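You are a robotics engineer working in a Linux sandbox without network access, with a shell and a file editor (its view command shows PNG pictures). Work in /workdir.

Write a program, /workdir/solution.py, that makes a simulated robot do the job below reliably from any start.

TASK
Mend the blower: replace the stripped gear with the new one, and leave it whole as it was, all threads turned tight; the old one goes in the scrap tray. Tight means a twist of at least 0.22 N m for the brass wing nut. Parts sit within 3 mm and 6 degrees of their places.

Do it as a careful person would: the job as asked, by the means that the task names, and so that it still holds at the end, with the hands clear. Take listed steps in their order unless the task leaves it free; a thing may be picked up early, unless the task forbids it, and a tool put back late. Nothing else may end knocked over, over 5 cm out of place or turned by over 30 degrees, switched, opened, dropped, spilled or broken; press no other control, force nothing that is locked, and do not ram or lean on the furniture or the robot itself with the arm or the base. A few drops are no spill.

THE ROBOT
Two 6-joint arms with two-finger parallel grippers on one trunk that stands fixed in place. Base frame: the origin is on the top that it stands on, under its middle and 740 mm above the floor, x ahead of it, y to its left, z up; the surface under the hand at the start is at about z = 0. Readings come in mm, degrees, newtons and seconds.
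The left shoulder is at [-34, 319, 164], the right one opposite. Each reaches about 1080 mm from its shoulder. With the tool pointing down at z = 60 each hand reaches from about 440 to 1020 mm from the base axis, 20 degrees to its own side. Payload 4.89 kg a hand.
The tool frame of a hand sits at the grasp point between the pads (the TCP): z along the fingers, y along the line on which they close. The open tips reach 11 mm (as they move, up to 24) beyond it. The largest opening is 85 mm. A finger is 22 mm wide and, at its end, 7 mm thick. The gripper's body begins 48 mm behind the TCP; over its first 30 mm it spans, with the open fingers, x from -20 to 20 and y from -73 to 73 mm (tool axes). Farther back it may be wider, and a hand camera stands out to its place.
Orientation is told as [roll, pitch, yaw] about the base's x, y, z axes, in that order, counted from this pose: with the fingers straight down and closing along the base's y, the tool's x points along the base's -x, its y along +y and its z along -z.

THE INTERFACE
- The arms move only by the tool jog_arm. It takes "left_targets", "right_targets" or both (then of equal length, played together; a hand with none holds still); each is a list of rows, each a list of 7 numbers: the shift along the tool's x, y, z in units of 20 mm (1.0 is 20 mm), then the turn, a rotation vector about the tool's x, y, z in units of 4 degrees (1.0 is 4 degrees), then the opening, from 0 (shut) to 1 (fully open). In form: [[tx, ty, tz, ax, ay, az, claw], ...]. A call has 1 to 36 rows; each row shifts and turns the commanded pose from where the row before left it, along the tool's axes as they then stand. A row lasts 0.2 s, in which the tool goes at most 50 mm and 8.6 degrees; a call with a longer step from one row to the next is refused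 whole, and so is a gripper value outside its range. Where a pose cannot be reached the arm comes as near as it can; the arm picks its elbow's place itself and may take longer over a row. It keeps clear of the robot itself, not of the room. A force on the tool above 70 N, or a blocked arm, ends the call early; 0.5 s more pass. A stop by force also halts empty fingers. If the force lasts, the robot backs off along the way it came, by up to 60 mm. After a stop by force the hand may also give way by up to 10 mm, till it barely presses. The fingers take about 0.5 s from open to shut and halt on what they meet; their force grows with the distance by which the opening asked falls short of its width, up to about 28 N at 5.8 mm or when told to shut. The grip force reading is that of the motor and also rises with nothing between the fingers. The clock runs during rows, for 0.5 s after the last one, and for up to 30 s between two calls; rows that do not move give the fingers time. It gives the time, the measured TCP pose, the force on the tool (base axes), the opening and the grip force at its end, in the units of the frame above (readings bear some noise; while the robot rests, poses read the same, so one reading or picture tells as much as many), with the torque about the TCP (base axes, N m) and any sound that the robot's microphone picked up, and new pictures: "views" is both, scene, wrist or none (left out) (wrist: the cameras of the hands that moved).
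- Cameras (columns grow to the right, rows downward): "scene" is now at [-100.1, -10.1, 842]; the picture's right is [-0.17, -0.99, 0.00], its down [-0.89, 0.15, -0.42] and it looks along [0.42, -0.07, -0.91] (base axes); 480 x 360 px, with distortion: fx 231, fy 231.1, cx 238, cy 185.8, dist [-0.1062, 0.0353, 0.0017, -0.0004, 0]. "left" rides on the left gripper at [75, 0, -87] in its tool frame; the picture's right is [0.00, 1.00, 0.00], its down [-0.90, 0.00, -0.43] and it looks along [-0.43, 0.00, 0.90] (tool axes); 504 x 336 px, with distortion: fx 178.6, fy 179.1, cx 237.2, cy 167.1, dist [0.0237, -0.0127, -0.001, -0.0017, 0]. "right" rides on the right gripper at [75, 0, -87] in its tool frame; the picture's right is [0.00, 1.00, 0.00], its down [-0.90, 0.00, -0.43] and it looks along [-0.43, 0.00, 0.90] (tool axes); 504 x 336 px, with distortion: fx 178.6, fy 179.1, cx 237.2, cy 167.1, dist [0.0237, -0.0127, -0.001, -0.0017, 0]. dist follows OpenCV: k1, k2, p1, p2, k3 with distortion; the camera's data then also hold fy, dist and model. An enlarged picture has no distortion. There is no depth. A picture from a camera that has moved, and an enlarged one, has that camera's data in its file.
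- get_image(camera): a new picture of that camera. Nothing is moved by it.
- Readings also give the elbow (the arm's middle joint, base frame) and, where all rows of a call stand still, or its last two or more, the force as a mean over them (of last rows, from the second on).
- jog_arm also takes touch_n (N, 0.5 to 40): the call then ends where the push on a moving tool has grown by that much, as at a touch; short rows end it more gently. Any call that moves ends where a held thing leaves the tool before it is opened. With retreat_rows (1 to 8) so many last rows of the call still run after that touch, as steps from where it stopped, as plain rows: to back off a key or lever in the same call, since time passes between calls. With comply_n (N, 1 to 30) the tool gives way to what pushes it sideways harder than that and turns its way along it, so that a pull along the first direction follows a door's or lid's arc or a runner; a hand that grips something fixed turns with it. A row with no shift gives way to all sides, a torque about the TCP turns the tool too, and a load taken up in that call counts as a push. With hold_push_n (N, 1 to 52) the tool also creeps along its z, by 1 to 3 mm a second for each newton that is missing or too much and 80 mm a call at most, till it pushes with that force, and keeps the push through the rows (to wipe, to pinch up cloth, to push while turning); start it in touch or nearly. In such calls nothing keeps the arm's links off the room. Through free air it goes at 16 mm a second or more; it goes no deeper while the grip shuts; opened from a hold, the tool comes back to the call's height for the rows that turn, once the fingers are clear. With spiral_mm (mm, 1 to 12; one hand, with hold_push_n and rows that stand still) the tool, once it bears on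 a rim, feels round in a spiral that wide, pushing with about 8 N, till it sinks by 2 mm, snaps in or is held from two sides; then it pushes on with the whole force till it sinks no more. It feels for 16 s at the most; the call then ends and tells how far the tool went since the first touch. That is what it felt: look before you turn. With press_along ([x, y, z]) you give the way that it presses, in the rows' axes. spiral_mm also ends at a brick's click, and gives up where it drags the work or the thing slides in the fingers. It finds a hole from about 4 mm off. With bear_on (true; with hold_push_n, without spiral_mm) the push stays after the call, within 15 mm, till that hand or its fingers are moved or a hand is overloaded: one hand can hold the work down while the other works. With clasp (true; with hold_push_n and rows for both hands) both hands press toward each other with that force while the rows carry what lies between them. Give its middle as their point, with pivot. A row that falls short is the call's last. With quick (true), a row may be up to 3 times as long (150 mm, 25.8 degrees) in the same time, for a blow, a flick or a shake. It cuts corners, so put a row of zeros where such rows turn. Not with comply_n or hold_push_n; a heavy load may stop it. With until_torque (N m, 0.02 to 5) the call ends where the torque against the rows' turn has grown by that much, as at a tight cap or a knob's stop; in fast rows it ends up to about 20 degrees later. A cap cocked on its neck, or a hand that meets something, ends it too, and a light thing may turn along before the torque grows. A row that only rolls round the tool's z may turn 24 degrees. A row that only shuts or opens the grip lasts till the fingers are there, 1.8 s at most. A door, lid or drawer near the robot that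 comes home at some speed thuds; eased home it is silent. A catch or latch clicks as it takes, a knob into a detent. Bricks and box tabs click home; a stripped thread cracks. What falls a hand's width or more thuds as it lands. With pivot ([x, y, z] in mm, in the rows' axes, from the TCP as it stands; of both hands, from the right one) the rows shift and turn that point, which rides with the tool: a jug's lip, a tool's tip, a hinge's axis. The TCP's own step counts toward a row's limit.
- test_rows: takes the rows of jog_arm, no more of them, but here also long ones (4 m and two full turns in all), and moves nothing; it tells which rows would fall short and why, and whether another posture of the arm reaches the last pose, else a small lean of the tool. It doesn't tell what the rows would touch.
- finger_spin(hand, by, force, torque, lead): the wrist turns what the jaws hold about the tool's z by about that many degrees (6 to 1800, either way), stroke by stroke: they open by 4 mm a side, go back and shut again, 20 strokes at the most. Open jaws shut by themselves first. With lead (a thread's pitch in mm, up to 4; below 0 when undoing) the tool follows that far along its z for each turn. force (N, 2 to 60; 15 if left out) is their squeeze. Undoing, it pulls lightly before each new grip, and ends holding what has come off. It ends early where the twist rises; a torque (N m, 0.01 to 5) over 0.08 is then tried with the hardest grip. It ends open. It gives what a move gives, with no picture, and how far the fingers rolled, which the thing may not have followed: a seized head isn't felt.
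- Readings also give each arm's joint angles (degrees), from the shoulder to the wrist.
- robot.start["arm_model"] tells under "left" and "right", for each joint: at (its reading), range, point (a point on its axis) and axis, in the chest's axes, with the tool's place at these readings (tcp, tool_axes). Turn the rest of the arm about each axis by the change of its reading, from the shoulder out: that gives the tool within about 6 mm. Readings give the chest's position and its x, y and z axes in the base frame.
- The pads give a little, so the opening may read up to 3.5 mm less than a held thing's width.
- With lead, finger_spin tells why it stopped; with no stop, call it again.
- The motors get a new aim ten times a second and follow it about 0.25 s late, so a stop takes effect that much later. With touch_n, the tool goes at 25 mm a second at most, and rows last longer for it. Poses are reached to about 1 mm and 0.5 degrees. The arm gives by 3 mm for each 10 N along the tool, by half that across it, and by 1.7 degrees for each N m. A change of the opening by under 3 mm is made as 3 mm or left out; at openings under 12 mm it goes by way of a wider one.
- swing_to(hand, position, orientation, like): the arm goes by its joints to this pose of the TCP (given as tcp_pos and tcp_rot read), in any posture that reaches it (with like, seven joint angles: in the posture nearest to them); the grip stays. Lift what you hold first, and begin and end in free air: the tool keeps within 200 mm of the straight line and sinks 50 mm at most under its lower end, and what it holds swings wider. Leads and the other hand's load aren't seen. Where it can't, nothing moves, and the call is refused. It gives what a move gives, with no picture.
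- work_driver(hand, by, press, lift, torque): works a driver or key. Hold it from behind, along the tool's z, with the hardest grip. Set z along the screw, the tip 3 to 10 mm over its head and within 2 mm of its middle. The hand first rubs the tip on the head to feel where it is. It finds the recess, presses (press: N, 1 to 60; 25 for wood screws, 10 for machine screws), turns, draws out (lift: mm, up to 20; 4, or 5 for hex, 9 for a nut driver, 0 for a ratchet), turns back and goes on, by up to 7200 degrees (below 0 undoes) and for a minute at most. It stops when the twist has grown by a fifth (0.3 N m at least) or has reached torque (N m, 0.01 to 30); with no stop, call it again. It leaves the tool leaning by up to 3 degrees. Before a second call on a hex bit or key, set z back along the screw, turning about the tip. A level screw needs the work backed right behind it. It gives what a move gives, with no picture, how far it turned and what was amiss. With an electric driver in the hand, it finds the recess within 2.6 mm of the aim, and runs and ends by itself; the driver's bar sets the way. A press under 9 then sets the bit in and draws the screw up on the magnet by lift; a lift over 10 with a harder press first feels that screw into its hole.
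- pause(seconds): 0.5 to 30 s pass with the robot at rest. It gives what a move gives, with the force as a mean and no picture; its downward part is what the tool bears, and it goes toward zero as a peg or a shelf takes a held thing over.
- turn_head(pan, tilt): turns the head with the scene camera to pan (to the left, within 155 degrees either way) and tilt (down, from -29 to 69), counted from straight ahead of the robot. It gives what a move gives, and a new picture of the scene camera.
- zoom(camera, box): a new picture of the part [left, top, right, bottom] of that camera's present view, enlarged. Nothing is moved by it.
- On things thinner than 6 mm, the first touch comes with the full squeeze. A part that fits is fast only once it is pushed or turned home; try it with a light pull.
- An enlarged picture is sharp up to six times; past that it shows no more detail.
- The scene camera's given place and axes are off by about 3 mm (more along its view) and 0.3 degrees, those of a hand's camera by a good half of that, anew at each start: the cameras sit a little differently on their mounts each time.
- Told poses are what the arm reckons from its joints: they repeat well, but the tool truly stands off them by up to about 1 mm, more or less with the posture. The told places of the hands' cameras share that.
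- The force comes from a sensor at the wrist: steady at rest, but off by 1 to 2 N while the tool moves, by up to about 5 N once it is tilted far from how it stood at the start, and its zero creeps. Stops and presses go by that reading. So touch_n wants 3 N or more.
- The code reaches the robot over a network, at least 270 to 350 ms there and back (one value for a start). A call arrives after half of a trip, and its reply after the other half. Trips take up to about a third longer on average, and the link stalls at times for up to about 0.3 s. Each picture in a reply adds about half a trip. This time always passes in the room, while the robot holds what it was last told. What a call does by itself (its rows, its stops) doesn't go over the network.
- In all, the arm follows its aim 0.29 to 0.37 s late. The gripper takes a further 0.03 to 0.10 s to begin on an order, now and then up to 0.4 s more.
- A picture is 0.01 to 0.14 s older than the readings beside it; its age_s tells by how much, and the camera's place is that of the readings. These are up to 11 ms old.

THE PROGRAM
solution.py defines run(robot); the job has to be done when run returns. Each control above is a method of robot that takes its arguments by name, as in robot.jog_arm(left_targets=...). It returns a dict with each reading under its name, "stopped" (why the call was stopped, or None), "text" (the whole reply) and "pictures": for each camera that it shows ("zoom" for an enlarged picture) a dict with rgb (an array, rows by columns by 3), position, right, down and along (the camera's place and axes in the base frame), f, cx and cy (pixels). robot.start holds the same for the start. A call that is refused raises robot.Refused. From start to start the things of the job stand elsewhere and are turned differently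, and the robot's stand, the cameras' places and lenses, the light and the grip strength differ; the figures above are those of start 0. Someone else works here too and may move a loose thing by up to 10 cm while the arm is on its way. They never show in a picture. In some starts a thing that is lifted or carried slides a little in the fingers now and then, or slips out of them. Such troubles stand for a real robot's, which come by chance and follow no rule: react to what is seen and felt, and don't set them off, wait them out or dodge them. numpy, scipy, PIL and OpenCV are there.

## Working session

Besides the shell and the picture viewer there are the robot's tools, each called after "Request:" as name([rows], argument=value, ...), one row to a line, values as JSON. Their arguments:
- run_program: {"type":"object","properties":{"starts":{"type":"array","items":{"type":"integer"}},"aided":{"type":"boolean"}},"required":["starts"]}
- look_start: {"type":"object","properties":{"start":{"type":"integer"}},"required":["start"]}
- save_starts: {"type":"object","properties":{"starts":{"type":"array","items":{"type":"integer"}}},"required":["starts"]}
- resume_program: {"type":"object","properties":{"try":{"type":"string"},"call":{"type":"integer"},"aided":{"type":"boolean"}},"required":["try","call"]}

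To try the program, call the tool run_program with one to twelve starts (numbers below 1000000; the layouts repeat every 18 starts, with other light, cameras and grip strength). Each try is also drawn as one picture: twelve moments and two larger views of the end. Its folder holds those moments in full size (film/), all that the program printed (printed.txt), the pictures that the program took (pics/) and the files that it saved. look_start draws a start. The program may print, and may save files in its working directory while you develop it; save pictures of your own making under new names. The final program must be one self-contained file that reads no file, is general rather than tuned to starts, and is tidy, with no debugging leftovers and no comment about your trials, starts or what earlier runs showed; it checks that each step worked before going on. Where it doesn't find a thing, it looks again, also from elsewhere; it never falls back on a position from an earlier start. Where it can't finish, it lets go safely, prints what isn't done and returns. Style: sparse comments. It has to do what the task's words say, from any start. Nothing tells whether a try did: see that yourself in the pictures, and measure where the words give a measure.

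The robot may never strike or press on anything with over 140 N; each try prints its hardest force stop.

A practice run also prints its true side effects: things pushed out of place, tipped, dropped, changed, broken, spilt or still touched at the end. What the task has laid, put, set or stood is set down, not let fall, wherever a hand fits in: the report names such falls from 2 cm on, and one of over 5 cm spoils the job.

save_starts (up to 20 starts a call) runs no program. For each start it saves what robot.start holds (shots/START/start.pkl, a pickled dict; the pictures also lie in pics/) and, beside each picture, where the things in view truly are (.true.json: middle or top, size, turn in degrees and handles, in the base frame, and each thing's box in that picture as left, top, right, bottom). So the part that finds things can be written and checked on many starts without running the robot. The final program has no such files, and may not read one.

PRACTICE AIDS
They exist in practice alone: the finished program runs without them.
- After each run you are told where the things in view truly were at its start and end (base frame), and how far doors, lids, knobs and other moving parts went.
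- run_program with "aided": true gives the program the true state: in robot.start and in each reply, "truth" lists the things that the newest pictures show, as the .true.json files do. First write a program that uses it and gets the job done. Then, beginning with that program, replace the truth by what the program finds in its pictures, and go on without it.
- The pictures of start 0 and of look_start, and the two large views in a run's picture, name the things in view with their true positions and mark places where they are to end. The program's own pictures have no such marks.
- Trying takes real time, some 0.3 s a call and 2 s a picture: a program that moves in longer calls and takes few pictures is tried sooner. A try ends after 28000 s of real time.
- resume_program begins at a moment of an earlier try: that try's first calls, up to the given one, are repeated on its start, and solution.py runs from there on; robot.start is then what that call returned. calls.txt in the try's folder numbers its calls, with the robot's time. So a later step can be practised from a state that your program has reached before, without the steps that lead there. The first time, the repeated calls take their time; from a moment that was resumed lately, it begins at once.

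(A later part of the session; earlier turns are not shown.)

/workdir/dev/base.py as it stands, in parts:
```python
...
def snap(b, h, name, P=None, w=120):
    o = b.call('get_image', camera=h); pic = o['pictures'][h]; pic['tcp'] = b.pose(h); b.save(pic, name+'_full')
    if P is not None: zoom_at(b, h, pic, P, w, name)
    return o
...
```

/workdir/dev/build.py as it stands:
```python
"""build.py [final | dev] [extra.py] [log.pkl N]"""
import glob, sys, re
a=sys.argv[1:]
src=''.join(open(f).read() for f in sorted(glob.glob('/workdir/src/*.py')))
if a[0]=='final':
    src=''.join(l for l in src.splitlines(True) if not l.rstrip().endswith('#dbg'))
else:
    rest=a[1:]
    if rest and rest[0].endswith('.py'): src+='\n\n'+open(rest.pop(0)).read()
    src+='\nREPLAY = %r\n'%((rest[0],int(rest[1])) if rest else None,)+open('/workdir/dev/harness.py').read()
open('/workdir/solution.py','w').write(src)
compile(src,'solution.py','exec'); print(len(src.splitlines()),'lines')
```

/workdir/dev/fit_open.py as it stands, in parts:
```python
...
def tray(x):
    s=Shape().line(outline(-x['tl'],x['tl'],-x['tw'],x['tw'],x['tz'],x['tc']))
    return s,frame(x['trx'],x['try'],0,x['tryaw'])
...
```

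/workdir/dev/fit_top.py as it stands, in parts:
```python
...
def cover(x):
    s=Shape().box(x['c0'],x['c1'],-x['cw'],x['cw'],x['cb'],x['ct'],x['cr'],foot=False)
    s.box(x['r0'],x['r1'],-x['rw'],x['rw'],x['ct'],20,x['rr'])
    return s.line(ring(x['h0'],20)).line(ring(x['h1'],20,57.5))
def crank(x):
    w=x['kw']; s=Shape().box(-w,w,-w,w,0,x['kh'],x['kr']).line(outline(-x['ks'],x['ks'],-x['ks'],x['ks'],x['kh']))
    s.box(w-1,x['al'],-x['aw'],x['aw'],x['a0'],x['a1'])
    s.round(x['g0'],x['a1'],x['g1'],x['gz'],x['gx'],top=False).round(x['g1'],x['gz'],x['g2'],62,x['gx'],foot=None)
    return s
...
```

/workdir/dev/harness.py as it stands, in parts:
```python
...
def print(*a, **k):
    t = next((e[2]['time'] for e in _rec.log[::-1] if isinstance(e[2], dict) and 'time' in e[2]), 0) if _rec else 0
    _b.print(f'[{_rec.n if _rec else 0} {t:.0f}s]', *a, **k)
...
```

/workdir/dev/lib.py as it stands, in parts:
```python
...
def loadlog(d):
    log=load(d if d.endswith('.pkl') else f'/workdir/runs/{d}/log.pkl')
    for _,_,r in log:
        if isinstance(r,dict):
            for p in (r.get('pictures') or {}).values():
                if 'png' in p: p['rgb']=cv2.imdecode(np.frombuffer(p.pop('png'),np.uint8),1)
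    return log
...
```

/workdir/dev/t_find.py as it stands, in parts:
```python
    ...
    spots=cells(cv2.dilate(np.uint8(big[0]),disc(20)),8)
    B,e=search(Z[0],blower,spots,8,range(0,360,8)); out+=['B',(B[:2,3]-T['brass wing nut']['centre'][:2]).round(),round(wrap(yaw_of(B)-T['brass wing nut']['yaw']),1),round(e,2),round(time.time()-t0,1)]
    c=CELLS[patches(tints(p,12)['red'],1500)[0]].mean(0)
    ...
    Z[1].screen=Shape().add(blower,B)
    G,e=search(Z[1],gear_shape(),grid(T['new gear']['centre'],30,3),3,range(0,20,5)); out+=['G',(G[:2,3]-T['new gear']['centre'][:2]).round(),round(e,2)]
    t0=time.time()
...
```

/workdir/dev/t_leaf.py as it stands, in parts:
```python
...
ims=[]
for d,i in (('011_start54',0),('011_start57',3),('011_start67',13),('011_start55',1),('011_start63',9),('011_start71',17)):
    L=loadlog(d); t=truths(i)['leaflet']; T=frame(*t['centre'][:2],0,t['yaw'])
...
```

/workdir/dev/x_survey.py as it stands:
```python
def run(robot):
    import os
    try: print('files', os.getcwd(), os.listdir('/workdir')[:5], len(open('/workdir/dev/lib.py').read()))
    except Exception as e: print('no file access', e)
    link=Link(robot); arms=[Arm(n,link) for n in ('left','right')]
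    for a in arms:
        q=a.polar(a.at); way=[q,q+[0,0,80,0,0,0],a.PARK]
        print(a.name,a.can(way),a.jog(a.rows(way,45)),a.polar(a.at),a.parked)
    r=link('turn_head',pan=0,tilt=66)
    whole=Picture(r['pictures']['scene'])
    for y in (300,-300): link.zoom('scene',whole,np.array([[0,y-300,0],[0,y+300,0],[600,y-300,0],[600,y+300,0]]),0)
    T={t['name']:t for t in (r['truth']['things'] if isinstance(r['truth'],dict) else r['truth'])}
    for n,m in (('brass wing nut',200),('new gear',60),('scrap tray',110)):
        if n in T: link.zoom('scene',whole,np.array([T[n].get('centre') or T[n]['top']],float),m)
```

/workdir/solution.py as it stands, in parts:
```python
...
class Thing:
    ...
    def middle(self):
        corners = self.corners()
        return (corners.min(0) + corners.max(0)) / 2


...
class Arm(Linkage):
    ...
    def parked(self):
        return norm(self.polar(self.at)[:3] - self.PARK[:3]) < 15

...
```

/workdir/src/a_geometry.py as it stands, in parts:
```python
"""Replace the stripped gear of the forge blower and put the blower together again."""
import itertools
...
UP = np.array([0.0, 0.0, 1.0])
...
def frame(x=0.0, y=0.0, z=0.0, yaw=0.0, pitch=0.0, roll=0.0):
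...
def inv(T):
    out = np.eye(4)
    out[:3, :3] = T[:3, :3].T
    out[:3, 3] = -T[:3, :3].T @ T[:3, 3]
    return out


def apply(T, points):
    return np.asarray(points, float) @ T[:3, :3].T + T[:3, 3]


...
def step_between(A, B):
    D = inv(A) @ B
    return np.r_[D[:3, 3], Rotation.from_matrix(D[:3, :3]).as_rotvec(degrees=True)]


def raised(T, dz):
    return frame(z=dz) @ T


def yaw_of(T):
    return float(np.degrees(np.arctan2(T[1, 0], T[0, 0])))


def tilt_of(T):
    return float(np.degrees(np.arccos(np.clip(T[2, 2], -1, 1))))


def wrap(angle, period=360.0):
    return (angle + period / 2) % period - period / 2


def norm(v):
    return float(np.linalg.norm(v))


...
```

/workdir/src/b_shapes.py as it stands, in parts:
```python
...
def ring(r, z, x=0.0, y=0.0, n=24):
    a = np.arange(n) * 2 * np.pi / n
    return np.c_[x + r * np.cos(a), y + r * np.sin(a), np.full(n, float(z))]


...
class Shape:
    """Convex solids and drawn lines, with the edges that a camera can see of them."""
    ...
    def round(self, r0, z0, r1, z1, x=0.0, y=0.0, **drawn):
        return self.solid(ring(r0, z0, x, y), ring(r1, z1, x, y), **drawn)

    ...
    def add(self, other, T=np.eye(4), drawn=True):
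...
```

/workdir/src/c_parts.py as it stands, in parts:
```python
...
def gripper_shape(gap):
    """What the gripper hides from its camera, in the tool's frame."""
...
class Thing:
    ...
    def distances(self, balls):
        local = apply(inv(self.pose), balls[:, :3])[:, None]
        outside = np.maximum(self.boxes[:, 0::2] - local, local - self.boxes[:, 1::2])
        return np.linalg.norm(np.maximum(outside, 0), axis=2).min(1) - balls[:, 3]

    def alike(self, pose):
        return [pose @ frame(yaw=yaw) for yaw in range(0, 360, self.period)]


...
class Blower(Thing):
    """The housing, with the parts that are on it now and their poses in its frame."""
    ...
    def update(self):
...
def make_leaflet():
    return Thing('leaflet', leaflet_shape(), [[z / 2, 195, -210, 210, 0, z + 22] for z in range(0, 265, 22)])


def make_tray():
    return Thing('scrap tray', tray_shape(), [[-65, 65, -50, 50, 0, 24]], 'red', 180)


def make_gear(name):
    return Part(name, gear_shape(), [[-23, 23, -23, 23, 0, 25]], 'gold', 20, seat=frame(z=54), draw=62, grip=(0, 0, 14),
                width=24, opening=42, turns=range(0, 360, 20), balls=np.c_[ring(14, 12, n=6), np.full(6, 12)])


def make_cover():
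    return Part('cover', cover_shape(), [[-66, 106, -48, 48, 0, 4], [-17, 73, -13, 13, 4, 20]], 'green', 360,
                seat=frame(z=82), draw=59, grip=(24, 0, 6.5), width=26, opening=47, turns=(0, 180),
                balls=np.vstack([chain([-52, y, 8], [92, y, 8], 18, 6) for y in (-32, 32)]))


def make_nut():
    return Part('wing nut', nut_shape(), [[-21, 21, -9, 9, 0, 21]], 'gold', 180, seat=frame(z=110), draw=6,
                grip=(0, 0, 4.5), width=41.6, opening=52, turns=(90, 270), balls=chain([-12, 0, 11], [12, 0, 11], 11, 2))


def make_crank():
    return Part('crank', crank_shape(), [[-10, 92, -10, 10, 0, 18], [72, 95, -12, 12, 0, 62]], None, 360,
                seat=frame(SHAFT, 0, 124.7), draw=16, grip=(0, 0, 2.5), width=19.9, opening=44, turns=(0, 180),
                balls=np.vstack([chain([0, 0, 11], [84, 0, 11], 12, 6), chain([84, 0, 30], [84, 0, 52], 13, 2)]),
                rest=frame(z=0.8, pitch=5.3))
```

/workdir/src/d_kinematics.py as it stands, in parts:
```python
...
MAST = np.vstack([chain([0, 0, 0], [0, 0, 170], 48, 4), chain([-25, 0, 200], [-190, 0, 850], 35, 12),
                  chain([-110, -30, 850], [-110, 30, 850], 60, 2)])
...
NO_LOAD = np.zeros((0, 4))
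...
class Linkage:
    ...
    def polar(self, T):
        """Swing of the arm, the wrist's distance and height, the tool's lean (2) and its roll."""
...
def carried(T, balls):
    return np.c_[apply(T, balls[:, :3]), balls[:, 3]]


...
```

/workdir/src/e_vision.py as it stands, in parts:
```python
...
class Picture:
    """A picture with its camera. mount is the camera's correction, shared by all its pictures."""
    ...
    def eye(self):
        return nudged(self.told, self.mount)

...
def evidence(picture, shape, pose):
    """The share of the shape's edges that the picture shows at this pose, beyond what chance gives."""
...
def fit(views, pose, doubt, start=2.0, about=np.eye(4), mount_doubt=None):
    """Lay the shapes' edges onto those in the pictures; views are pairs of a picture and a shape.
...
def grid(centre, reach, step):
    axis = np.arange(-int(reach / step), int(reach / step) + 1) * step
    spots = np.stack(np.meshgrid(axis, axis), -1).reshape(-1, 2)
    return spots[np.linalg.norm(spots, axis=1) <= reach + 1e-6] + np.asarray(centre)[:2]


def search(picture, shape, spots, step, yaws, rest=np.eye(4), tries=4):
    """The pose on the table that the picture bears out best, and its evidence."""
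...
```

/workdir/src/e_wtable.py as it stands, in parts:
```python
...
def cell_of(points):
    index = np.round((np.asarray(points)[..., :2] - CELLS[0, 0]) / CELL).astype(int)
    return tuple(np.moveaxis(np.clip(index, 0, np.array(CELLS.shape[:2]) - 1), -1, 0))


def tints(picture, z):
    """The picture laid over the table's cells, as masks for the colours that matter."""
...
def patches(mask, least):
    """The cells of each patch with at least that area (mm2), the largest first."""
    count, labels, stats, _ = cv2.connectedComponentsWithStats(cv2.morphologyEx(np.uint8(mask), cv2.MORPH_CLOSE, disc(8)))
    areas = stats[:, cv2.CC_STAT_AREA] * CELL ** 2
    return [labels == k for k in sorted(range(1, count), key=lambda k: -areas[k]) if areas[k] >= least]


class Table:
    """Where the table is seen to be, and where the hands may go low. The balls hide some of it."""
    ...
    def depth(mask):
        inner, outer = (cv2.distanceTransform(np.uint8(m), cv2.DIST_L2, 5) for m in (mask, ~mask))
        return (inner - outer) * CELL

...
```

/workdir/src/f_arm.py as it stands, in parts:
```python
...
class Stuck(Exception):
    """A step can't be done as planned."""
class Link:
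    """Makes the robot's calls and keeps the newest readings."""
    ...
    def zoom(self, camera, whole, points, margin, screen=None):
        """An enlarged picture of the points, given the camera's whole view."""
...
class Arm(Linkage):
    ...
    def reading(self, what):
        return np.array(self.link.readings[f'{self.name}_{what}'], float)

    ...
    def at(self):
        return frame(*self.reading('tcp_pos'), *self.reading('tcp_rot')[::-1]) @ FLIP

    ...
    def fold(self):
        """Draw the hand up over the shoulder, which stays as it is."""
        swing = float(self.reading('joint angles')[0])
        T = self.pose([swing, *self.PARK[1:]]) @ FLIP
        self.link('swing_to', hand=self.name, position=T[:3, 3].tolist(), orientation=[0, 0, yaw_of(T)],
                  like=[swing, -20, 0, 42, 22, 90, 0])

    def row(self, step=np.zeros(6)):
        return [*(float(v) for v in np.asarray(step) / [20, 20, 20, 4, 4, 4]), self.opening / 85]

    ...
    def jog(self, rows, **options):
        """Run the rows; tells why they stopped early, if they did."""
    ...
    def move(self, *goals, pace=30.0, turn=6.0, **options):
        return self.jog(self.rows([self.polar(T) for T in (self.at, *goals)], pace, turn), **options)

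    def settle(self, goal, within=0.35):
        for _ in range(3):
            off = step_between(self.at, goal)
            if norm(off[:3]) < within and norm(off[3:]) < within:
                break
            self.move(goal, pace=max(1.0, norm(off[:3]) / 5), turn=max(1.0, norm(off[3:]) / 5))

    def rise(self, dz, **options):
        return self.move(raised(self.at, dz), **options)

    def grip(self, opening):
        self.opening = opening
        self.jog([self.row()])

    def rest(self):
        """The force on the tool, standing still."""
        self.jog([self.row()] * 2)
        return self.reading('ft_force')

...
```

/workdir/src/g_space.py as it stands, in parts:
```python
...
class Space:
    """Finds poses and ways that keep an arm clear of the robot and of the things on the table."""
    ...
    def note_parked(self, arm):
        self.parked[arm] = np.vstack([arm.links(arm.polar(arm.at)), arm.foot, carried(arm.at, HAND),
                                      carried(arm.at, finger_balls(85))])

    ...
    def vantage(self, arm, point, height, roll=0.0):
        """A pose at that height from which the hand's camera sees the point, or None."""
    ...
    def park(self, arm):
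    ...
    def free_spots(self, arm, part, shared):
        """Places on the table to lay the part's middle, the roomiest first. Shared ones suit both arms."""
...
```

```bash
cd /workdir && cat > src/h_bench.py <<'EOF'


# ---------------------------------------------------------------- knowing where things are

class Gone(Stuck):
    """A thing isn't where it was last seen."""

    def __init__(self, thing):
        super().__init__(f'the {thing.name} is not where it was')
        self.thing = thing


class Bench:
    """The robot at its table, and what it has seen there."""

    LIKELY, SURE = 0.17, 0.27

    def __init__(self, robot):
        self.link = Link(robot)
        self.arms = [Arm(name, self.link) for name in ('left', 'right')]
        self.arm = None
        self.old, self.new = make_gear('stripped gear'), make_gear('new gear')
        self.cover, self.nut, self.crank = make_cover(), make_nut(), make_crank()
        self.tray, self.leaflet = make_tray(), make_leaflet()
        self.blower = Blower({self.old: self.old.seat, self.cover: self.cover.seat, self.nut: frame(z=102),
                              self.crank: self.crank.seat @ frame(pitch=3)})
        self.things = [self.blower, self.tray, self.leaflet, self.new, self.old, self.cover, self.nut, self.crank]
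        self.space = Space(self.arms, self.things)

    def place(self, thing, pose):
        thing.pose = pose
        self.blower.update()

    def use(self, arm):
        """Only one arm works at a time; the other is parked."""
        if self.arm and self.arm is not arm:
            self.space.park(self.arm)
        self.arm = arm

    def standing(self, but):
        """The things that stand by themselves."""
        held = self.arm and self.arm.held
        return [thing for thing in self.things
                if thing.pose is not None and thing not in (but, held) and thing not in self.blower.parts]

    def screen(self, thing):
        """What may hide the thing."""
        shape, held = Shape(), self.arm and self.arm.held
        if held is not thing and thing not in self.blower.parts:
            for other in self.standing(thing):
                shape.add(self.blower.rough if other is self.blower else other.shape, other.pose, drawn=False)
            if held:
                shape.add(held.shape, self.arm.at @ self.arm.hold, drawn=False)
        return shape

    def look(self, thing, pose, margin):
        return self.arm.look(apply(pose, thing.shape.corners), margin, self.screen(thing))

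    def overview(self, pan=0):
        self.use(None)
        return Picture(self.link('turn_head', pan=pan, tilt=66)['pictures']['scene'], np.zeros(6))

    def survey(self):
        for arm in self.arms:
            arm.fold()
            self.space.note_parked(arm)
        self.find(self.blower)
        for arm in self.arms:
            self.space.park(arm)
        whole = self.overview()
        blower = carried(self.blower.pose, np.array([[-34, 0, 30, 60], [50, 0, 70, 50], [140, 0, 150, 10]]))
        self.space.table = Table(whole, np.vstack([*self.space.parked.values(), MAST, blower]))
        self.find_leaflet(whole)
        for thing in (self.tray, self.new):
            self.find(thing, whole)

    def find_leaflet(self, whole):
        table = self.space.table
        corners = cv2.boxPoints(cv2.minAreaRect(cv2.findNonZero(np.uint8(table.top))))
        within = Table.depth(cv2.fillConvexPoly(np.zeros(table.top.shape, np.uint8), np.int32(corners), 1) > 0)
        spots = CELLS[::3, ::3][((within > 130) & (table.inside < 90) & (CELLS[..., 0] > 150))[::3, ::3]]
        pose, score = search(whole, self.leaflet.shape, spots, 12, range(-90, 91, 5), tries=8)
        print('leaflet', np.round(pose[:2, 3]), round(yaw_of(pose)), round(score, 2))  #dbg
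        if score > self.LIKELY:
            self.leaflet.pose = pose

    def tiles(self):
        cells = CELLS[::45, ::45].reshape(-1, 2)
        if not self.space.table:
            return list(CELLS[::45, ::45][MIDDLE[::45, ::45]])
        return sorted(cells[self.space.table.open[cell_of(cells)] > -40], key=lambda cell: norm(cell - [300, 0]))

    def from_above(self, centre):
        """Bring a hand's camera over the place; gives its whole view, or None."""
        for arm in sorted(self.arms, key=lambda arm: arm is not self.arm):
            pose = self.space.vantage(arm, centre, 290)
            if pose is not None and not (self.arm and self.arm.held and arm is not self.arm):
                self.use(arm)
                arm.opening = 0 if arm.held else 85
                self.space.go(arm, pose)
                return Picture(self.link('get_image', camera=arm.name)['pictures'][arm.name], arm.camera.mount)
        return None

    def lookouts(self, thing, whole):
        """Whole views in which to look for the thing, each with places to comb."""
        if thing.pose is not None:
            last = apply(thing.pose, thing.middle)[:2]
            yield self.from_above(last), [last]
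        if not (self.arm and self.arm.held):
            yield whole or self.overview(), []
            if self.blower.pose is not None:
                yield self.from_above(self.blower.pose[:2, 3]), []
            yield self.overview(), self.tiles()
            for pan in (30, -30):
                yield self.overview(pan), []
        for tile in self.tiles() if self.space.table else ():
            yield self.from_above(tile), [tile]

    def find(self, thing, whole=None):
        """Look for the thing on the table, from one place after another."""
        shape = self.blower.rough if thing is self.blower else thing.shape
        step = 8 if thing is self.blower else 4 if thing.radius > 50 else 3
        yaws = np.arange(0, thing.period, 5 if thing.period < 90 else 8)
        for view, places in self.lookouts(thing, whole):
            if view is None:
                continue
            leads = []
            if thing.colour:
                mask = tints(view, thing.middle[2])[thing.colour] & self.vacant(thing, CELLS)
                leads = [CELLS[patch].mean(0) for patch in patches(mask, thing.radius ** 2 / 10)[:3]]
            for centre, reach in [(lead, 15 + 0.6 * thing.radius) for lead in leads] + [(p, 128) for p in places]:
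                spots = grid(centre, reach + norm(thing.middle[:2]), step)
                spots = spots[self.vacant(thing, spots)]
                if not len(spots):
                    continue
                camera = self.arm.name if self.arm else 'scene'
                screen = self.screen(thing)
                if self.arm:
                    screen.add(gripper_shape(self.arm.gap), self.arm.at, drawn=False)
                area = np.vstack([ring(reach + thing.radius, z, *centre, n=8) for z in (0, thing.middle[2])])
                pose, score = search(self.link.zoom(camera, view, area, 0, screen), shape, spots, step, yaws, thing.rest)
                print('find', thing.name, camera, np.round(centre), round(reach), '->', np.round(pose[:2, 3]), round(yaw_of(pose)), round(score, 2))  #dbg
                if score > self.SURE:
                    return self.place(thing, pose)
        raise Stuck(f'the {thing.name} is nowhere to be seen')

    def vacant(self, thing, spots):
        """Which of the spots are on the table and not taken by something else."""
        flat = spots.reshape(-1, 2)
        free = np.ones(len(flat), bool)
        if self.space.table:
            free &= self.space.table.open[cell_of(flat)] > -30
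        for other in self.standing(thing):
            free &= other.distances(np.c_[flat, np.full(len(flat), 10.0), np.zeros(len(flat))]) > 3
        return free.reshape(spots.shape[:-1])

    def sight(self, thing, reach=0):
        """Measure the thing with the working hand's camera; it may be off by reach. Gives the picture."""
        picture = self.look(thing, thing.pose, reach + 8)
        pose = thing.pose
        if reach:
            step = 1.5 + thing.radius / 80
            yaws = yaw_of(pose) + np.array([0, -5, 5, -10, 10][:3 if thing.radius > 70 else 5])
            pose, _ = search(picture, thing.shape, grid(pose[:2, 3], reach, step), step, yaws, thing.rest)
        pose = fit([(picture, thing.shape)], pose, [3, 3, 0.3, 0.15, 0.15, 4], about=inv(thing.rest))
        score = evidence(picture, thing.shape, pose)
        print('  sight', thing.name, step_between(thing.pose, pose), round(score, 2))  #dbg
        if score < self.LIKELY:
            raise Gone(thing)
        self.place(thing, pose)
        return picture

    def calibrate(self, thing):
        """Find how the hand's camera sits on its mount, from views of the thing at several rolls."""
        arm, pictures, seen = self.arm, [], []
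        top = thing.shape.corners[:, 2].max()
        arm.opening = 85
        for roll, above in ((-100, 45), (0, 95), (100, 45)):
            pose = self.space.vantage(arm, apply(thing.pose, thing.shape.corners.mean(0)), max(top + above, 60 + above), roll)
            if pose is not None:
                self.space.go(arm, pose)
                pictures.append(self.sight(thing, 20))
                seen.append(thing.pose[:2, 3])
        if len(pictures) > 1:
            slopes = np.vstack([np.c_[np.eye(2), -picture.told[:2, :3]] for picture in pictures])
            prior = np.c_[np.zeros((3, 2)), 0.1 * np.eye(3)]
            found = np.linalg.lstsq(np.vstack([slopes, prior]), np.r_[np.ravel(seen), np.zeros(3)], rcond=None)[0]
            arm.camera.mount[:3] += found[2:]
            pose = frame(*(found[:2] - seen[-1])) @ thing.pose
            for start in (3.0, 1.0):
                pose = fit([(picture, thing.shape) for picture in pictures], pose, [3, 3, 0.1, 0.1, 0.1, 3], start,
                           inv(thing.rest), mount_doubt=[3, 3, 3, 0.25, 0.25, 0.25])
            self.place(thing, pose)
            print('mount', arm.name, arm.camera.mount, [round(evidence(p, thing.shape, pose), 2) for p in pictures], pose[:3, 3], round(yaw_of(pose), 2), round(tilt_of(pose), 2))  #dbg
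        arm.calibrated = True

    def sight_on_blower(self, part, turned=0):
        """Measure a part that sits on the blower; it may be turned by that much."""
        pose = part.pose
        picture = self.look(part, pose, 12)
        if turned:
            yaws = yaw_of(pose) + np.arange(-turned, turned + 1, 5)
            pose, _ = search(picture, part.shape, grid(pose[:2, 3], 1, 1), 1.5, yaws, frame(z=pose[2, 3]))
            pose[:2, 3] = part.pose[:2, 3]
        pose = fit([(picture, part.shape)], pose, [0.3, 0.3, 3, 1.5, 1.5, 4])
        score = evidence(picture, part.shape, pose)
        print('  on blower', part.name, step_between(self.blower.pose @ part.seat, pose), round(score, 2))  #dbg
        return inv(self.blower.pose) @ pose, score

    def sight_held(self):
        """Measure how the part sits in the fingers."""
        arm, part = self.arm, self.arm.held
        if abs(arm.gap - part.width) > 3:
            raise Stuck(f'the {part.name} has slipped')
        pose = arm.at @ arm.hold
        picture = self.look(part, pose, 8)
        before = evidence(picture, part.shape, pose)  #dbg
        pose = fit([(picture, part.shape)], pose, [2, 0.4, 2, 0.5, 3, 1.5], 2.5, inv(arm.hold))
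        score = evidence(picture, part.shape, pose)
        print('  held', part.name, step_between(arm.at, pose @ inv(arm.hold)), round(before, 2), round(score, 2))  #dbg
        arm.hold = inv(arm.at) @ pose
EOF
cat > src/i_job.py <<'EOF'


# ---------------------------------------------------------------- the job

HOVER = 85.0
PITCH, TIGHT = 1.25, 0.32


class Job(Bench):
    def strain(self, arm, part, pose, grasp, touched):
        """How ill it suits the arm to grip the part there, and to rise with it."""
        tool = pose @ grasp
        slant = 0.0
        if self.blower in touched and part is not self.nut:
            slant = abs(wrap(yaw_of(inv(self.blower.pose) @ tool), 180))
        if slant > 25:
            return np.inf
        poses = [tool, raised(tool, HOVER)]
        if self.blower in touched and part is self.nut:
            poses += [arm.pose([*arm.polar(tool)[:5], roll]) for roll in (-90, -45, 0, 45, 90)]
        load = carried(inv(grasp), part.balls)
        return slant / 2 + max(self.space.strain(arm, T, part.opening, load, part, touched) for T in poses)

    def round_about(self, thing):
        """What the fingers may come close to at that thing."""
        return [self.blower, *self.blower.parts] if thing is self.blower or thing in self.blower.parts else [thing]

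    def goals(self, part, target):
        if target is self.blower:
            return part.alike(self.blower.pose @ part.seat)
        return [self.tray.pose @ frame(x, 0, 4, yaw) for x in (0, -22, 22) for yaw in range(0, 360, 40)]

    def choose(self, part, target):
        """The arm and grasp that serve best to take the part and bring it to the target."""
        best, choice = np.inf, None
        upright = part is self.nut and part in self.blower.parts
        for lean, arm in itertools.product([0] if upright else [0, 8, -8, 15, -15, 22, -22], self.arms):
            extra = 4 * abs(lean) + 25 * (arm is not self.arm) + 15 * (not arm.calibrated)
            for turn in part.turns:
                grasp = part.grasp(turn, lean)
                cost = extra + self.strain(arm, part, part.pose, grasp, self.round_about(part)) if extra < best else best
                if cost < best and target:
                    cost += min(self.strain(arm, part, goal, grasp, self.round_about(target))
                                for goal in self.goals(part, target))
                if cost < best:
                    best, choice = cost, (arm, grasp)
                    said = arm.name, turn, lean, round(cost)  #dbg
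        print('choose', part.name, target and target.name, choice and said)  #dbg
        return choice

    def take_hold(self, part, arm, grasp):
        """Close the fingers on the part, looking at it on the way."""
        seated = part in self.blower.parts
        base = self.blower if seated else part
        self.use(arm)
        if not arm.calibrated:
            self.calibrate(base)
        arm.opening = part.opening
        self.space.go(arm, raised(part.pose @ grasp, HOVER))
        self.sight(base, 20)
        if part is self.nut and seated:
            local, _ = self.sight_on_blower(part, 90)
            self.blower.parts[part] = frame(z=local[2, 3], yaw=yaw_of(local))
            self.blower.update()
            grasp = min((part.grasp(turn) for turn in part.turns), key=lambda g: abs(arm.polar(part.pose @ g)[5]))
        above = part.boxes[0, 5] if not seated else 25
        arm.move(raised(part.pose @ grasp, HOVER), raised(part.pose @ grasp, above), pace=15)
        if not seated:
            self.sight(part)
        arm.settle(raised(part.pose @ grasp, above))
        if arm.rise(-above, pace=3, touch_n=6):
            raise Gone(base)
        arm.settle(part.pose @ grasp)
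        arm.grip(0)
        print('  gripped', part.name, arm.gap, arm.reading('ft_force'), arm.reading('moment'), step_between(part.pose @ grasp, arm.at))  #dbg
        if abs(arm.gap - part.width) > 2:
            raise Gone(base)
        arm.held, arm.hold = part, inv(grasp)

    def pick(self, part, target=None):
        choice = self.choose(part, target)
        if not choice and target:
            self.pick(part)
            self.lay_down(shared=True)
            choice = self.choose(part, target)
        if not choice:
            raise Stuck(f'the {part.name} is out of reach')
        self.take_hold(part, *choice)
        arm, seated = self.arm, part in self.blower.parts
        if seated and part is self.nut:
            self.unscrew()
        if seated and arm.rise(part.draw + 4, pace=4, touch_n=15):
            raise Stuck(f'the {part.name} does not come off')
        self.blower.parts.pop(part, None)
        self.blower.update()
        if arm.rise(HOVER - seated * (part.draw + 4), pace=15):
            raise Stuck(f'the {part.name} was lost')
        self.sight_held()

    def lower(self, goal):
        """Go straight down till the load bears; tells how far it then is above the goal."""
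        self.arm.rise(goal[2, 3] - 4 - self.arm.at[2, 3], pace=2, touch_n=4)
        return self.arm.at[2, 3] - goal[2, 3]

    def let_go(self):
        arm, part = self.arm, self.arm.held
        arm.grip(part.opening)
        arm.held = None
        arm.rise(HOVER, pace=15)

    def set_down(self, pose):
        """Set the part down at the pose, which the hand is over already."""
        arm, part = self.arm, self.arm.held
        goal = pose @ inv(arm.hold)
        arm.move(raised(goal, 14), pace=15)
        short = self.lower(goal)
        print('  set down', part.name, round(short, 1))  #dbg
        if short > 5:
            arm.rise(HOVER - short, pace=15)
            return False
        part.pose = pose
        self.let_go()
        return True

    def lay_down(self, shared=False):
        arm, part = self.arm, self.arm.held
        for spot in itertools.islice(self.space.free_spots(arm, part, shared), 12):
            poses = [frame(*spot, 0, yaw) @ frame(*-part.middle[:2]) @ part.rest for yaw in range(0, 360, 30)]
            costs = [self.strain(arm, part, pose, inv(arm.hold), []) for pose in poses]
            if min(costs) < np.inf:
                pose = poses[np.argmin(costs)]
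                self.space.go(arm, raised(pose @ inv(arm.hold), HOVER))
                self.sight_held()
                if self.set_down(pose):
                    return
        raise Stuck(f'no room on the table for the {part.name}')

    def bring(self, target):
        """Carry the part over the target and look at both; tells which of the goals it is over."""
        arm, part = self.arm, self.arm.held
        costs = [self.strain(arm, part, goal, inv(arm.hold), self.round_about(target)) for goal in self.goals(part, target)]
        if min(costs) == np.inf:
            raise Stuck(f'the {target.name} is out of reach')
        which = int(np.argmin(costs))
        self.space.go(arm, raised(self.goals(part, target)[which] @ inv(arm.hold), HOVER))
        self.sight_held()
        if part is not self.cover:
            self.sight(target, 20)
        else:  #dbg
            self.look(self.blower, self.blower.pose, 30)  #dbg
        return self.goals(part, target)[which]

    def put_aside(self, part):
        self.pick(part)
        self.lay_down()

    def scrap(self, part):
        self.pick(part, self.tray)
        if not self.set_down(self.bring(self.tray)):
            raise Stuck(f'the {part.name} met something over the tray')

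    def put_on(self, part):
        self.pick(part, self.blower)
        arm, pose = self.arm, self.bring(self.blower)
        goal = pose @ inv(arm.hold)
        arm.move(raised(goal, part.draw + 5), pace=10)
        arm.settle(raised(goal, part.draw + 5), 0.25)
        for remedy in (self.rock, self.feel, self.rock, self.feel, None):
            short = self.lower(goal)
            print('  lowered', part.name, round(short, 2), arm.reading('ft_force'), arm.reading('moment'), step_between(goal, arm.at))  #dbg
            if short < 1.5:
                break
            if not remedy:
                raise Stuck(f'the {part.name} does not go on')
            remedy()
        self.blower.parts[part] = inv(self.blower.pose) @ pose
        self.let_go()
        self.blower.update()
        self.sight(self.blower)
        self.blower.parts[part], _ = self.sight_on_blower(part)
        self.blower.update()

    def down(self):
        return (self.arm.at[:3, :3].T @ -UP).tolist()

    def rock(self):
        arm = self.arm
        swing = 1 if arm.held is self.cover else 2.5
        rows = [arm.row(np.r_[0, 0, 0, np.multiply(self.down(), way * swing)]) for way in [1] * 4 + [-1] * 8 + [1] * 4]
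        arm.jog(rows, hold_push_n=5, press_along=self.down())
        print('  rock', self.link.readings['text'][-200:])  #dbg

    def feel(self):
        self.arm.jog([self.arm.row()] * 2, hold_push_n=8, spiral_mm=3, press_along=self.down())
        print('  feel', self.link.readings['text'][-300:])  #dbg

    def roll_rows(self, by, pace=22.5):
        count = int(np.ceil(abs(by) / pace))
        return [self.arm.row([0, 0, 0, 0, 0, by / count]) for _ in range(count)]

    def stroke_left(self, way):
        """How far the hand may still roll clockwise (way 1) or the other way (-1)."""
        return 90 - way * self.arm.side * self.arm.polar(self.arm.at)[5]

    def regrip(self, way):
        """Let go of the nut, roll back by half a turn and grip its wings again."""
        arm = self.arm
        arm.opening = self.nut.opening
        rows = [arm.row(), *self.roll_rows(-180 * way), arm.row(), arm.row()]
        arm.opening = 0
        if arm.jog(rows + [arm.row()]) or abs(arm.gap - self.nut.width) > 2:
            raise Stuck('the wing nut was missed')

    def threaded(self):
        """Whether the nut holds against a light pull."""
        arm = self.arm
        before = arm.rest()
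        arm.jog([arm.row([0, 0, -2.5, 0, 0, 0])] + [arm.row()] * 4)
        pull = (before - arm.reading('ft_force'))[2]
        print('  pull', before, round(pull, 1), arm.at[:3, 3])  #dbg
        arm.jog([arm.row([0, 0, 2.5, 0, 0, 0]), arm.row()])
        return pull > 3

    def unscrew(self):
        arm = self.arm
        turned = 0.0
        for _ in range(20):
            by = self.stroke_left(-1)
            if by > 5:
                rows = self.roll_rows(-by, 22.5 if turned else 6)
                rows.insert(len(rows) // 2, arm.row([0, 0, -PITCH * by / 360, 0, 0, 0]))
                arm.jog(rows + [arm.row()] * 2)
                turned += by
                print('  undone', round(turned), arm.reading('ft_force'), arm.reading('moment'), arm.at[:3, 3], arm.gap)  #dbg
            if (arm.at @ arm.hold)[2, 3] > self.nut.seat[2, 3] - 2 and not self.threaded():
                return
            self.regrip(-1)
        raise Stuck('the wing nut does not come off')

    def screw_on(self):
        self.take_hold(self.nut, *self.choose(self.nut, None))
        arm = self.arm
        turned = 0.0
        arm.jog([arm.row([0, 0, 0.6, 0, 0, 0])])
        for _ in range(20):
            by = self.stroke_left(1)
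            if by > 5:
                rows = self.roll_rows(by, 22.5 if turned < 1700 else 5)
                stopped = arm.jog([arm.row([0, 0, PITCH * by / 360, 0, 0, 0])] + rows + [arm.row()] * 2, until_torque=0.12)
                turned += by - self.stroke_left(1)
                print('  screwed', round(turned), arm.reading('ft_force'), arm.reading('moment'), arm.at[:3, 3], arm.gap, stopped)  #dbg
                if stopped:
                    break
            if turned < 500:  #dbg
                self.threaded()  #dbg
            self.regrip(1)
        for _ in range(30):
            arm.jog(self.roll_rows(1.5) + [arm.row()] * 3)
            print('  twist', arm.polar(arm.at)[5].round(1), arm.reading('ft_force'), arm.reading('moment'), arm.gap)  #dbg
            if arm.reading('moment')[2] > TIGHT:
                break
        self.blower.parts[self.nut] = frame(z=102, yaw=yaw_of(inv(self.blower.pose) @ arm.at @ arm.hold))
        self.let_go()
        self.blower.update()
        self.sight(self.blower)
        self.sight_on_blower(self.nut)

    def recover(self, trouble):
        arm = self.arm
        if arm:
            if not arm.held:
                arm.grip(max(arm.opening, arm.gap + 15))
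            arm.rise(HOVER, pace=10)
        if isinstance(trouble, Gone):
            self.find(trouble.thing)
        else:
            raise trouble

    def attempt(self, step, *parts):
        for _ in range(4):
            try:
                return step(*parts)
            except Stuck as trouble:
                print('trouble:', trouble)
                self.recover(trouble)
        raise Stuck('too many tries')

    def mend(self):
        self.survey()
        for part in (self.crank, self.nut, self.cover):
            self.attempt(self.put_aside, part)
        self.attempt(self.scrap, self.old)
        for part in (self.new, self.cover, self.nut):
            self.attempt(self.put_on, part)
        self.attempt(self.screw_on)
        self.attempt(self.put_on, self.crank)
        self.use(None)


def run(robot):
    Job(robot).mend()
EOF
python dev/build.py dev
cat > dev/t_plan.py <<'EOF'
from lib import *
LAY=load('lay.pkl')
L=loadlog('011_start54')
class R:
    Refused=Exception
    start=L[0][2]
import io,contextlib
for i in range(18):
    T=LAY[i]; J=Job(R); J.link.readings=L[5][2]
    for a in J.arms: J.space.note_parked(a)
    J.place(J.blower,frame(*T['brass wing nut']['centre'][:2],0,T['brass wing nut']['yaw']))
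    J.new.pose=frame(*T['new gear']['centre'][:2],0,T['new gear']['yaw'])
    t=T['scrap tray']; J.tray.pose=frame(*(t.get('top') or t['centre'])[:2],0,t['yaw'])
    t=T['leaflet']; J.leaflet.pose=frame(*t['centre'][:2],0,t['yaw']+90)@frame(-96.5)
    t0=time.time(); f=io.StringIO()
    with contextlib.redirect_stdout(f):
        for part,tg in ((J.crank,None),(J.nut,None),(J.cover,None),(J.old,J.tray),(J.new,J.blower)):
            c=J.choose(part,tg)
            if c: J.arm=c[0]; c[0].calibrated=True
            else: J.choose(part,None)
            if part in J.blower.parts: del J.blower.parts[part]; part.pose=None; J.blower.update()
    print(i,f.getvalue().replace('choose ','').replace(' None (',' (').replace('\n',' | ').replace("'",''),round(time.time()-t0,1))
EOF
cd dev && python t_plan.py
```

```text
1524 lines
0 crank (left, 0, 0, 40) | wing nut (left, 90, 0, 4) | cover (left, 0, 0, 0) | stripped gear scrap tray (left, 0, 0, 0) | new gear blower (left, 340, -8, 34) |  0.2
1 crank (left, 0, 0, 40) | wing nut (left, 270, 0, 4) | cover (left, 0, 0, 0) | stripped gear scrap tray (left, 0, 0, 3) | new gear blower (left, 340, 0, 0) |  0.1
2 crank (right, 180, 0, 40) | wing nut (right, 270, 0, 4) | cover (right, 180, 0, 0) | stripped gear scrap tray (right, 180, 0, 0) | new gear blower (right, 120, 0, 8) |  0.4
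3 crank (left, 0, 0, 40) | wing nut (left, 270, 0, 7) | cover (left, 0, 0, 0) | stripped gear scrap tray (right, 180, 0, 41) | new gear blower (left, 340, -8, 78) |  0.5
4 crank (right, 180, 0, 40) | wing nut (right, 270, 0, 4) | cover (right, 180, 0, 0) | stripped gear scrap tray (right, 180, 0, 0) | new gear blower (left, 300, 0, 53) |  0.4
5 crank (left, 0, 0, 40) | wing nut (left, 90, 0, 4) | cover (left, 0, 0, 0) | stripped gear scrap tray (left, 0, 0, 16) | new gear blower (left, 20, 0, 0) |  0.2
6 crank (right, 180, 0, 40) | wing nut (right, 270, 0, 4) | cover (right, 180, 0, 0) | stripped gear scrap tray (right, 180, 0, 0) | new gear blower (left, 0, 0, 42) |  0.3
7 crank (left, 0, 0, 40) | wing nut (left, 90, 0, 4) | cover (left, 0, 0, 0) | stripped gear scrap tray (left, 0, 8, 42) | new gear blower (right, 0, 0, 63) |  0.5
8 crank (right, 180, 0, 40) | wing nut (right, 90, 0, 4) | cover (right, 180, 0, 0) | stripped gear scrap tray (right, 180, -8, 33) | new gear blower (right, 80, 0, 0) |  0.6
9 crank (right, 180, 0, 41) | wing nut (right, 90, 0, 4) | cover (right, 180, 0, 1) | stripped gear scrap tray (right, 180, 0, 1) | new gear blower (left, 300, 0, 75) |  0.4
10 crank (left, 0, 0, 40) | wing nut (left, 90, 0, 4) | cover (left, 0, 0, 1) | stripped gear scrap tray (right, 180, 0, 41) | new gear blower (right, 80, 8, 37) |  0.4
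11 crank (left, 0, 0, 41) | wing nut (left, 90, 0, 4) | cover (left, 0, 0, 1) | stripped gear scrap tray (left, 0, 0, 1) | new gear blower (left, 240, 0, 23) |  0.1
12 crank (left, 0, 0, 40) | wing nut (left, 270, 0, 4) | cover (left, 0, 0, 0) | stripped gear scrap tray (left, 0, 0, 0) | new gear blower (left, 40, 0, 0) |  0.1
13 crank (right, 180, 0, 40) | wing nut (right, 90, 0, 4) | cover (right, 180, 0, 0) | stripped gear scrap tray (right, 180, 0, 0) | new gear blower (left, 320, -8, 88) |  0.5
14 crank (left, 0, 0, 40) | wing nut (left, 270, 0, 4) | cover (left, 0, 0, 0) | stripped gear scrap tray (left, 0, 0, 16) | new gear blower None | new gear None None |  0.8
15 crank (left, 0, 0, 40) | wing nut (left, 270, 0, 4) | cover (left, 0, 0, 0) | stripped gear scrap tray (left, 0, 0, 0) | new gear blower (left, 20, 0, 0) |  0.1
16 crank (left, 0, 0, 40) | wing nut (left, 270, 0, 4) | cover (left, 0, 0, 0) | stripped gear scrap tray (left, 0, 0, 0) | new gear blower (left, 0, 0, 1) |  0.1
17 crank (left, 0, 0, 40) | wing nut (left, 270, 0, 4) | cover (left, 0, 0, 0) | stripped gear scrap tray (left, 0, 0, 0) | new gear blower (left, 340, 0, 1) |  0.2
```

```bash
cd /workdir && wc -l src/*.py && python - <<'EOF'
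def sub(f,a,b):
    s=open(f).read(); assert s.count(a)==1,(f,a,s.count(a)); open(f,'w').write(s.replace(a,b))
sub('src/i_job.py',"        load = carried(inv(grasp), part.balls)\n","        load = NO_LOAD if pose is part.pose else carried(inv(grasp), part.balls)\n")
EOF
cd dev && python t_plan.py | sed -n 15p; cd ..; python dev/build.py dev
```

```text
   69 src/a_geometry.py
  103 src/b_shapes.py
  175 src/c_parts.py
   78 src/d_kinematics.py
  177 src/e_vision.py
   70 src/e_wtable.py
  130 src/f_arm.py
  148 src/g_space.py
  221 src/h_bench.py
  301 src/i_job.py
 1472 total
14 crank (left, 0, 0, 40) | wing nut (left, 270, 0, 4) | cover (left, 0, 0, 0) | stripped gear scrap tray (left, 0, 0, 16) | new gear blower (left, 240, -8, 56) |  0.3
1524 lines
```

Request:
run_program(starts=[8,12], aided=true)

```text
start 8: the program ran to its end; ended at 312 s after 142 calls; force stops 0; side effects: blower idler worn is still touched; picture: runs/013_start8/film.png
truly, at the start (base frame, mm): blower housing middle [350.0, 173.0, 58.0], turned -110.0 degrees; new gear middle [360.0, -306.0, 13.0], turned -92.0 degrees; crank wheel middle [317.0, 104.0, 97.0], turned -110.0 degrees; gear cover middle [330.0, 140.0, 92.0], turned -110.0 degrees; hand crank middle [303.0, 64.0, 153.0], turned -110.0 degrees; brass wing nut middle [337.0, 158.0, 113.0], turned -110.0 degrees; scrap tray top [277.0, 470.0, 4.0], turned -90.0 degrees; leaflet middle [632.0, -206.0, 133.0], turned -90.0 degrees
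truly, at the end (base frame, mm): blower housing middle [350.0, 173.0, 58.0], turned -110.0 degrees; fan pinion middle [350.0, 194.0, 67.0], turned -110.0 degrees; new gear middle [360.0, -306.0, 13.0], turned -92.0 degrees; crank wheel middle [317.0, 105.0, 97.0], turned -110.0 degrees; gear cover middle [561.0, 419.0, 10.0], turned 30.0 degrees; hand crank middle [401.0, -82.0, 28.0], turned -30.0 degrees; brass wing nut middle [539.0, 159.0, 11.0], turned -90.0 degrees; stripped gear middle [277.0, 492.0, 185.0], turned 10.0 degrees; scrap tray top [277.0, 470.0, 4.0], turned -90.0 degrees; scrap tray middle [277.0, 470.0, 12.0], turned -90.0 degrees; iron wax tin middle [267.0, 890.0, 10.0], turned -90.0 degrees
0.47 -0.16 -0.17  0.31  0.13  0.07]
[112 252s]   held cover [-0.53  0.44 -0.27 -0.41 -0.05  0.12] 0.21 0.67
[113 252s]   go left [563. 421. 116.] [-16. 484. 194.   0.  -0.  14.] 4 240
[115 259s]   held cover [-0.35 -0.44 -0.5   0.34 -0.03 -0.02] 0.34 0.77
[117 264s]   set down cover 1.4
[119 268s] choose stripped gear scrap tray ('left', 0, 0, 17)
[120 268s]   go left [338. 159. 178.] [ 23. 356. 256.   0.  -0. -88.] 2 178
[122 273s]   sight blower [-0.12  0.05  0.03 -0.03  0.06 -0.19] 0.33
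[131 289s]   gripped stripped gear 23.9 [-0.8  2.9  1.3] [-0.03  0.09 -0.02] [ 0.5  -0.04 -0.42 -0.12  0.27 -0.01]
[134 294s]   held stripped gear [-0.31  0.58 -0.9  -0.2  -0.34 -0.11] 0.02 0.31
[135 294s]   go left [280. 493. 127.] [-54. 191. 205.  -0.   0. -44.] 4 180
[137 300s]   held stripped gear [-1.31 -0.1  -0.12  0.1   0.07 -0.03] 0.04 0.4
[138 300s]   sight scrap tray [-0.76  3.5   0.76  0.06  0.02 -0.14] 0.52
[140 307s]   set down stripped gear 7.3
[141 309s] trouble: the stripped gear met something over the tray
Traceback (most recent call last):
  File "solution.py", line 1510, in run
    try: _real_run(_rec)
         ~~~~~~~~~^^^^^^
  File "solution.py", line 1472, in run
    Job(robot).mend()
    ~~~~~~~~~~~~~~~^^
  File "solution.py", line 1463, in mend
    self.attempt(self.scrap, self.old)
    ~~~~~~~~~~~~^^^^^^^^^^^^^^^^^^^^^^
  File "solution.py", line 1456, in attempt
    self.recover(trouble)
    ~~~~~~~~~~~~^^^^^^^^^
  File "solution.py", line 1448, in recover
    raise trouble
  File "solution.py", line 1453, in attempt
    return step(*parts)
  File "solution.py", line 1331, in scrap
    raise Stuck(f'the {part.name} met something over the tray')
<run_path>.Stuck: the stripped gear met something over the tray
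Traceback (most recent call last):
  File "solution.py", line 1510, in run
    try: _real_run(_rec)
         ~~~~~~~~~^^^^^^
  File "solution.py", line 1472, in run
    Job(robot).mend()
    ~~~~~~~~~~~~~~~^^
  File "solution.py", line 1463, in mend
    self.attempt(self.scrap, self.old)
    ~~~~~~~~~~~~^^^^^^^^^^^^^^^^^^^^^^
  File "solution.py", line 1456, in attempt
    self.recover(trouble)
    ~~~~~~~~~~~~^^^^^^^^^
  File "solution.py", line 1448, in recover
    raise trouble
  File "solution.py", line 1453, in attempt
    return step(*parts)
  File "solution.py", line 1331, in scrap
    raise Stuck(f'the {part.name} met something over the tray')
<run_path>.Stuck: the stripped gear met something over the tray

[142 312s] real 473 cpu 11

start 12: the program ran to its end; ended at 681 s after 336 calls; force stops 0; side effects: none; picture: runs/013_start12/film.png
truly, at the start (base frame, mm): blower housing middle [202.0, -135.0, 58.0], turned -55.0 degrees; new gear middle [296.0, -378.0, 13.0], turned -104.0 degrees; crank wheel middle [240.0, -201.0, 97.0], turned -55.0 degrees; gear cover middle [218.0, -170.0, 92.0], turned -55.0 degrees; hand crank middle [265.0, -236.0, 153.0], turned -55.0 degrees; brass wing nut middle [207.0, -154.0, 113.0], turned -55.0 degrees; scrap tray top [277.0, 270.0, 4.0], turned -90.0 degrees; leaflet middle [522.0, -412.0, 133.0], turned -82.0 degrees
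truly, at the end (base frame, mm): blower housing middle [202.0, -135.0, 58.0], turned -55.0 degrees; crank wheel middle [240.0, -201.0, 97.0], turned -55.0 degrees; gear cover middle [218.0, -171.0, 92.0], turned -55.0 degrees; hand crank middle [265.0, -236.0, 153.0], turned -55.0 degrees; brass wing nut middle [207.0, -154.0, 112.0], turned -80.0 degrees; stripped gear middle [276.0, 270.0, 17.0], turned 10.0 degrees; scrap tray top [277.0, 270.0, 4.0], turned -90.0 degrees
0.04 -0.05 -0.01] [ 206.4 -153.8  130. ] 41.7 None
[283 588s]   screwed 1989 [-0.1  4.4  0. ] [-0.01  0.04  0.04] [ 206.4 -153.8  129.5] 41.7 None
[286 603s]   screwed 2168 [-3.1  4.2  0.7] [-0.02  0.01  0.08] [ 206.3 -153.8  128.7] 41.7 None
[288 609s]   screwed 2170 [-0.1  0.6  0.2] [ 0.01  0.02 -0.13] [ 206.8 -153.5  128.7] 41.7 stopped in row 3 (left hand): the torque grew by the amount asked; the commanded pose is now the measured one
[289 611s]   twist 87.5 [ 0.3 -0.1 -0.5] [0.02 0.05 0.12] 41.7
[290 613s]   twist 86.2 [ 0.2 -0.2  0.1] [0.02 0.04 0.14] 41.7
[291 614s]   twist 84.6 [ 0.4 -0.3 -0.3] [0.03 0.07 0.16] 41.7
[292 616s]   twist 83.3 [-0.9  0.7  0.2] [-0.2  -0.12  0.14] 41.7
[293 618s]   twist 81.6 [ 1.  -1.4 -0.6] [-0.16  0.    0.15] 41.7
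[294 620s]   twist 80.3 [ 0.1 -0.7 -0.6] [-0.19 -0.09  0.15] 41.7
[295 621s]   twist 78.5 [-0.5  1.6  2.3] [0.09 0.11 0.28] 41.7
[296 623s]   twist 77.3 [ 0.5 -0.7 -0.7] [-0.25 -0.03  0.17] 41.7
[297 625s]   twist 75.8 [ 0.2  0.4 -0.3] [-0.25 -0.05  0.24] 41.7
[298 626s]   twist 74.4 [ 0.4 -0.5 -0.1] [ 0.09 -0.02  0.29] 41.7
[299 628s]   twist 72.9 [ 0.2 -0.3 -0.9] [-0.19 -0.03  0.24] 41.7
[300 630s]   twist 71.4 [ 0.5 -2.1 -0.9] [-0.01 -0.06  0.28] 41.7
[301 632s]   twist 69.9 [-0.3  0.3  1.2] [0.29 0.02 0.32] 42.1
[302 633s]   twist 68.6 [0.  1.  0.7] [-0.2   0.04  0.35] 42.1
[305 637s]   sight blower [-0.07 -0.04 -0.18  0.03 -0.02 -0.08] 0.6
[306 637s]   on blower wing nut [  0.02   0.09  -8.05  -1.03  -1.46 154.72] 0.68
[306 637s] choose crank blower ('left', 0, 0, 5)
[307 637s]   go left [385. -60. 113.] [ 42. 585. 190.   1.   5.  12.] 2 214
[309 641s]   sight crank [ 0.32 -0.09 -0.08 -0.11  0.01  0.35] 0.59
[311 644s]   sight crank [-0.02  0.55  0.01  0.02 -0.01 -0.18] 0.56
[319 655s]   gripped crank 19.9 [ 0.8 -0.2 -0.2] [0.06 0.14 0.01] [0.3  0.27 0.61 0.02 0.2  0.07]
[321 657s]   held crank [-0.82 -0.3  -0.74  0.14 -0.08  0.41] 0.01 0.75
[322 657s]   go left [ 239. -200.  236.] [ 62. 632. 314.  -0.   0.   8.] 2 236
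[324 661s]   held crank [ 0.39  0.3   0.01 -0.1  -0.1  -0.45] 0.37 0.68
[325 661s]   sight blower [-0.22  0.25  0.13  0.07 -0.05 -0.01] 0.56
[330 672s]   lowered crank -0.69 [ 0.3 -0.4  0.5] [0.06 0.03 0.03] [ 0.28  0.03  0.69  0.02 -0.03 -0.22]
[333 675s]   sight blower [-0.09 -0.14 -0.11  0.02 -0.   -0.03] 0.57
[334 675s]   on blower crank [ 0.08 -0.01 -0.66 -0.41  2.33 -0.04] 0.69
[335 675s]   go left [ 36. 255. 685.] [ 45. 100. 763.   0.   0.   0.] 2 685
[336 681s] real 1071 cpu 23
```

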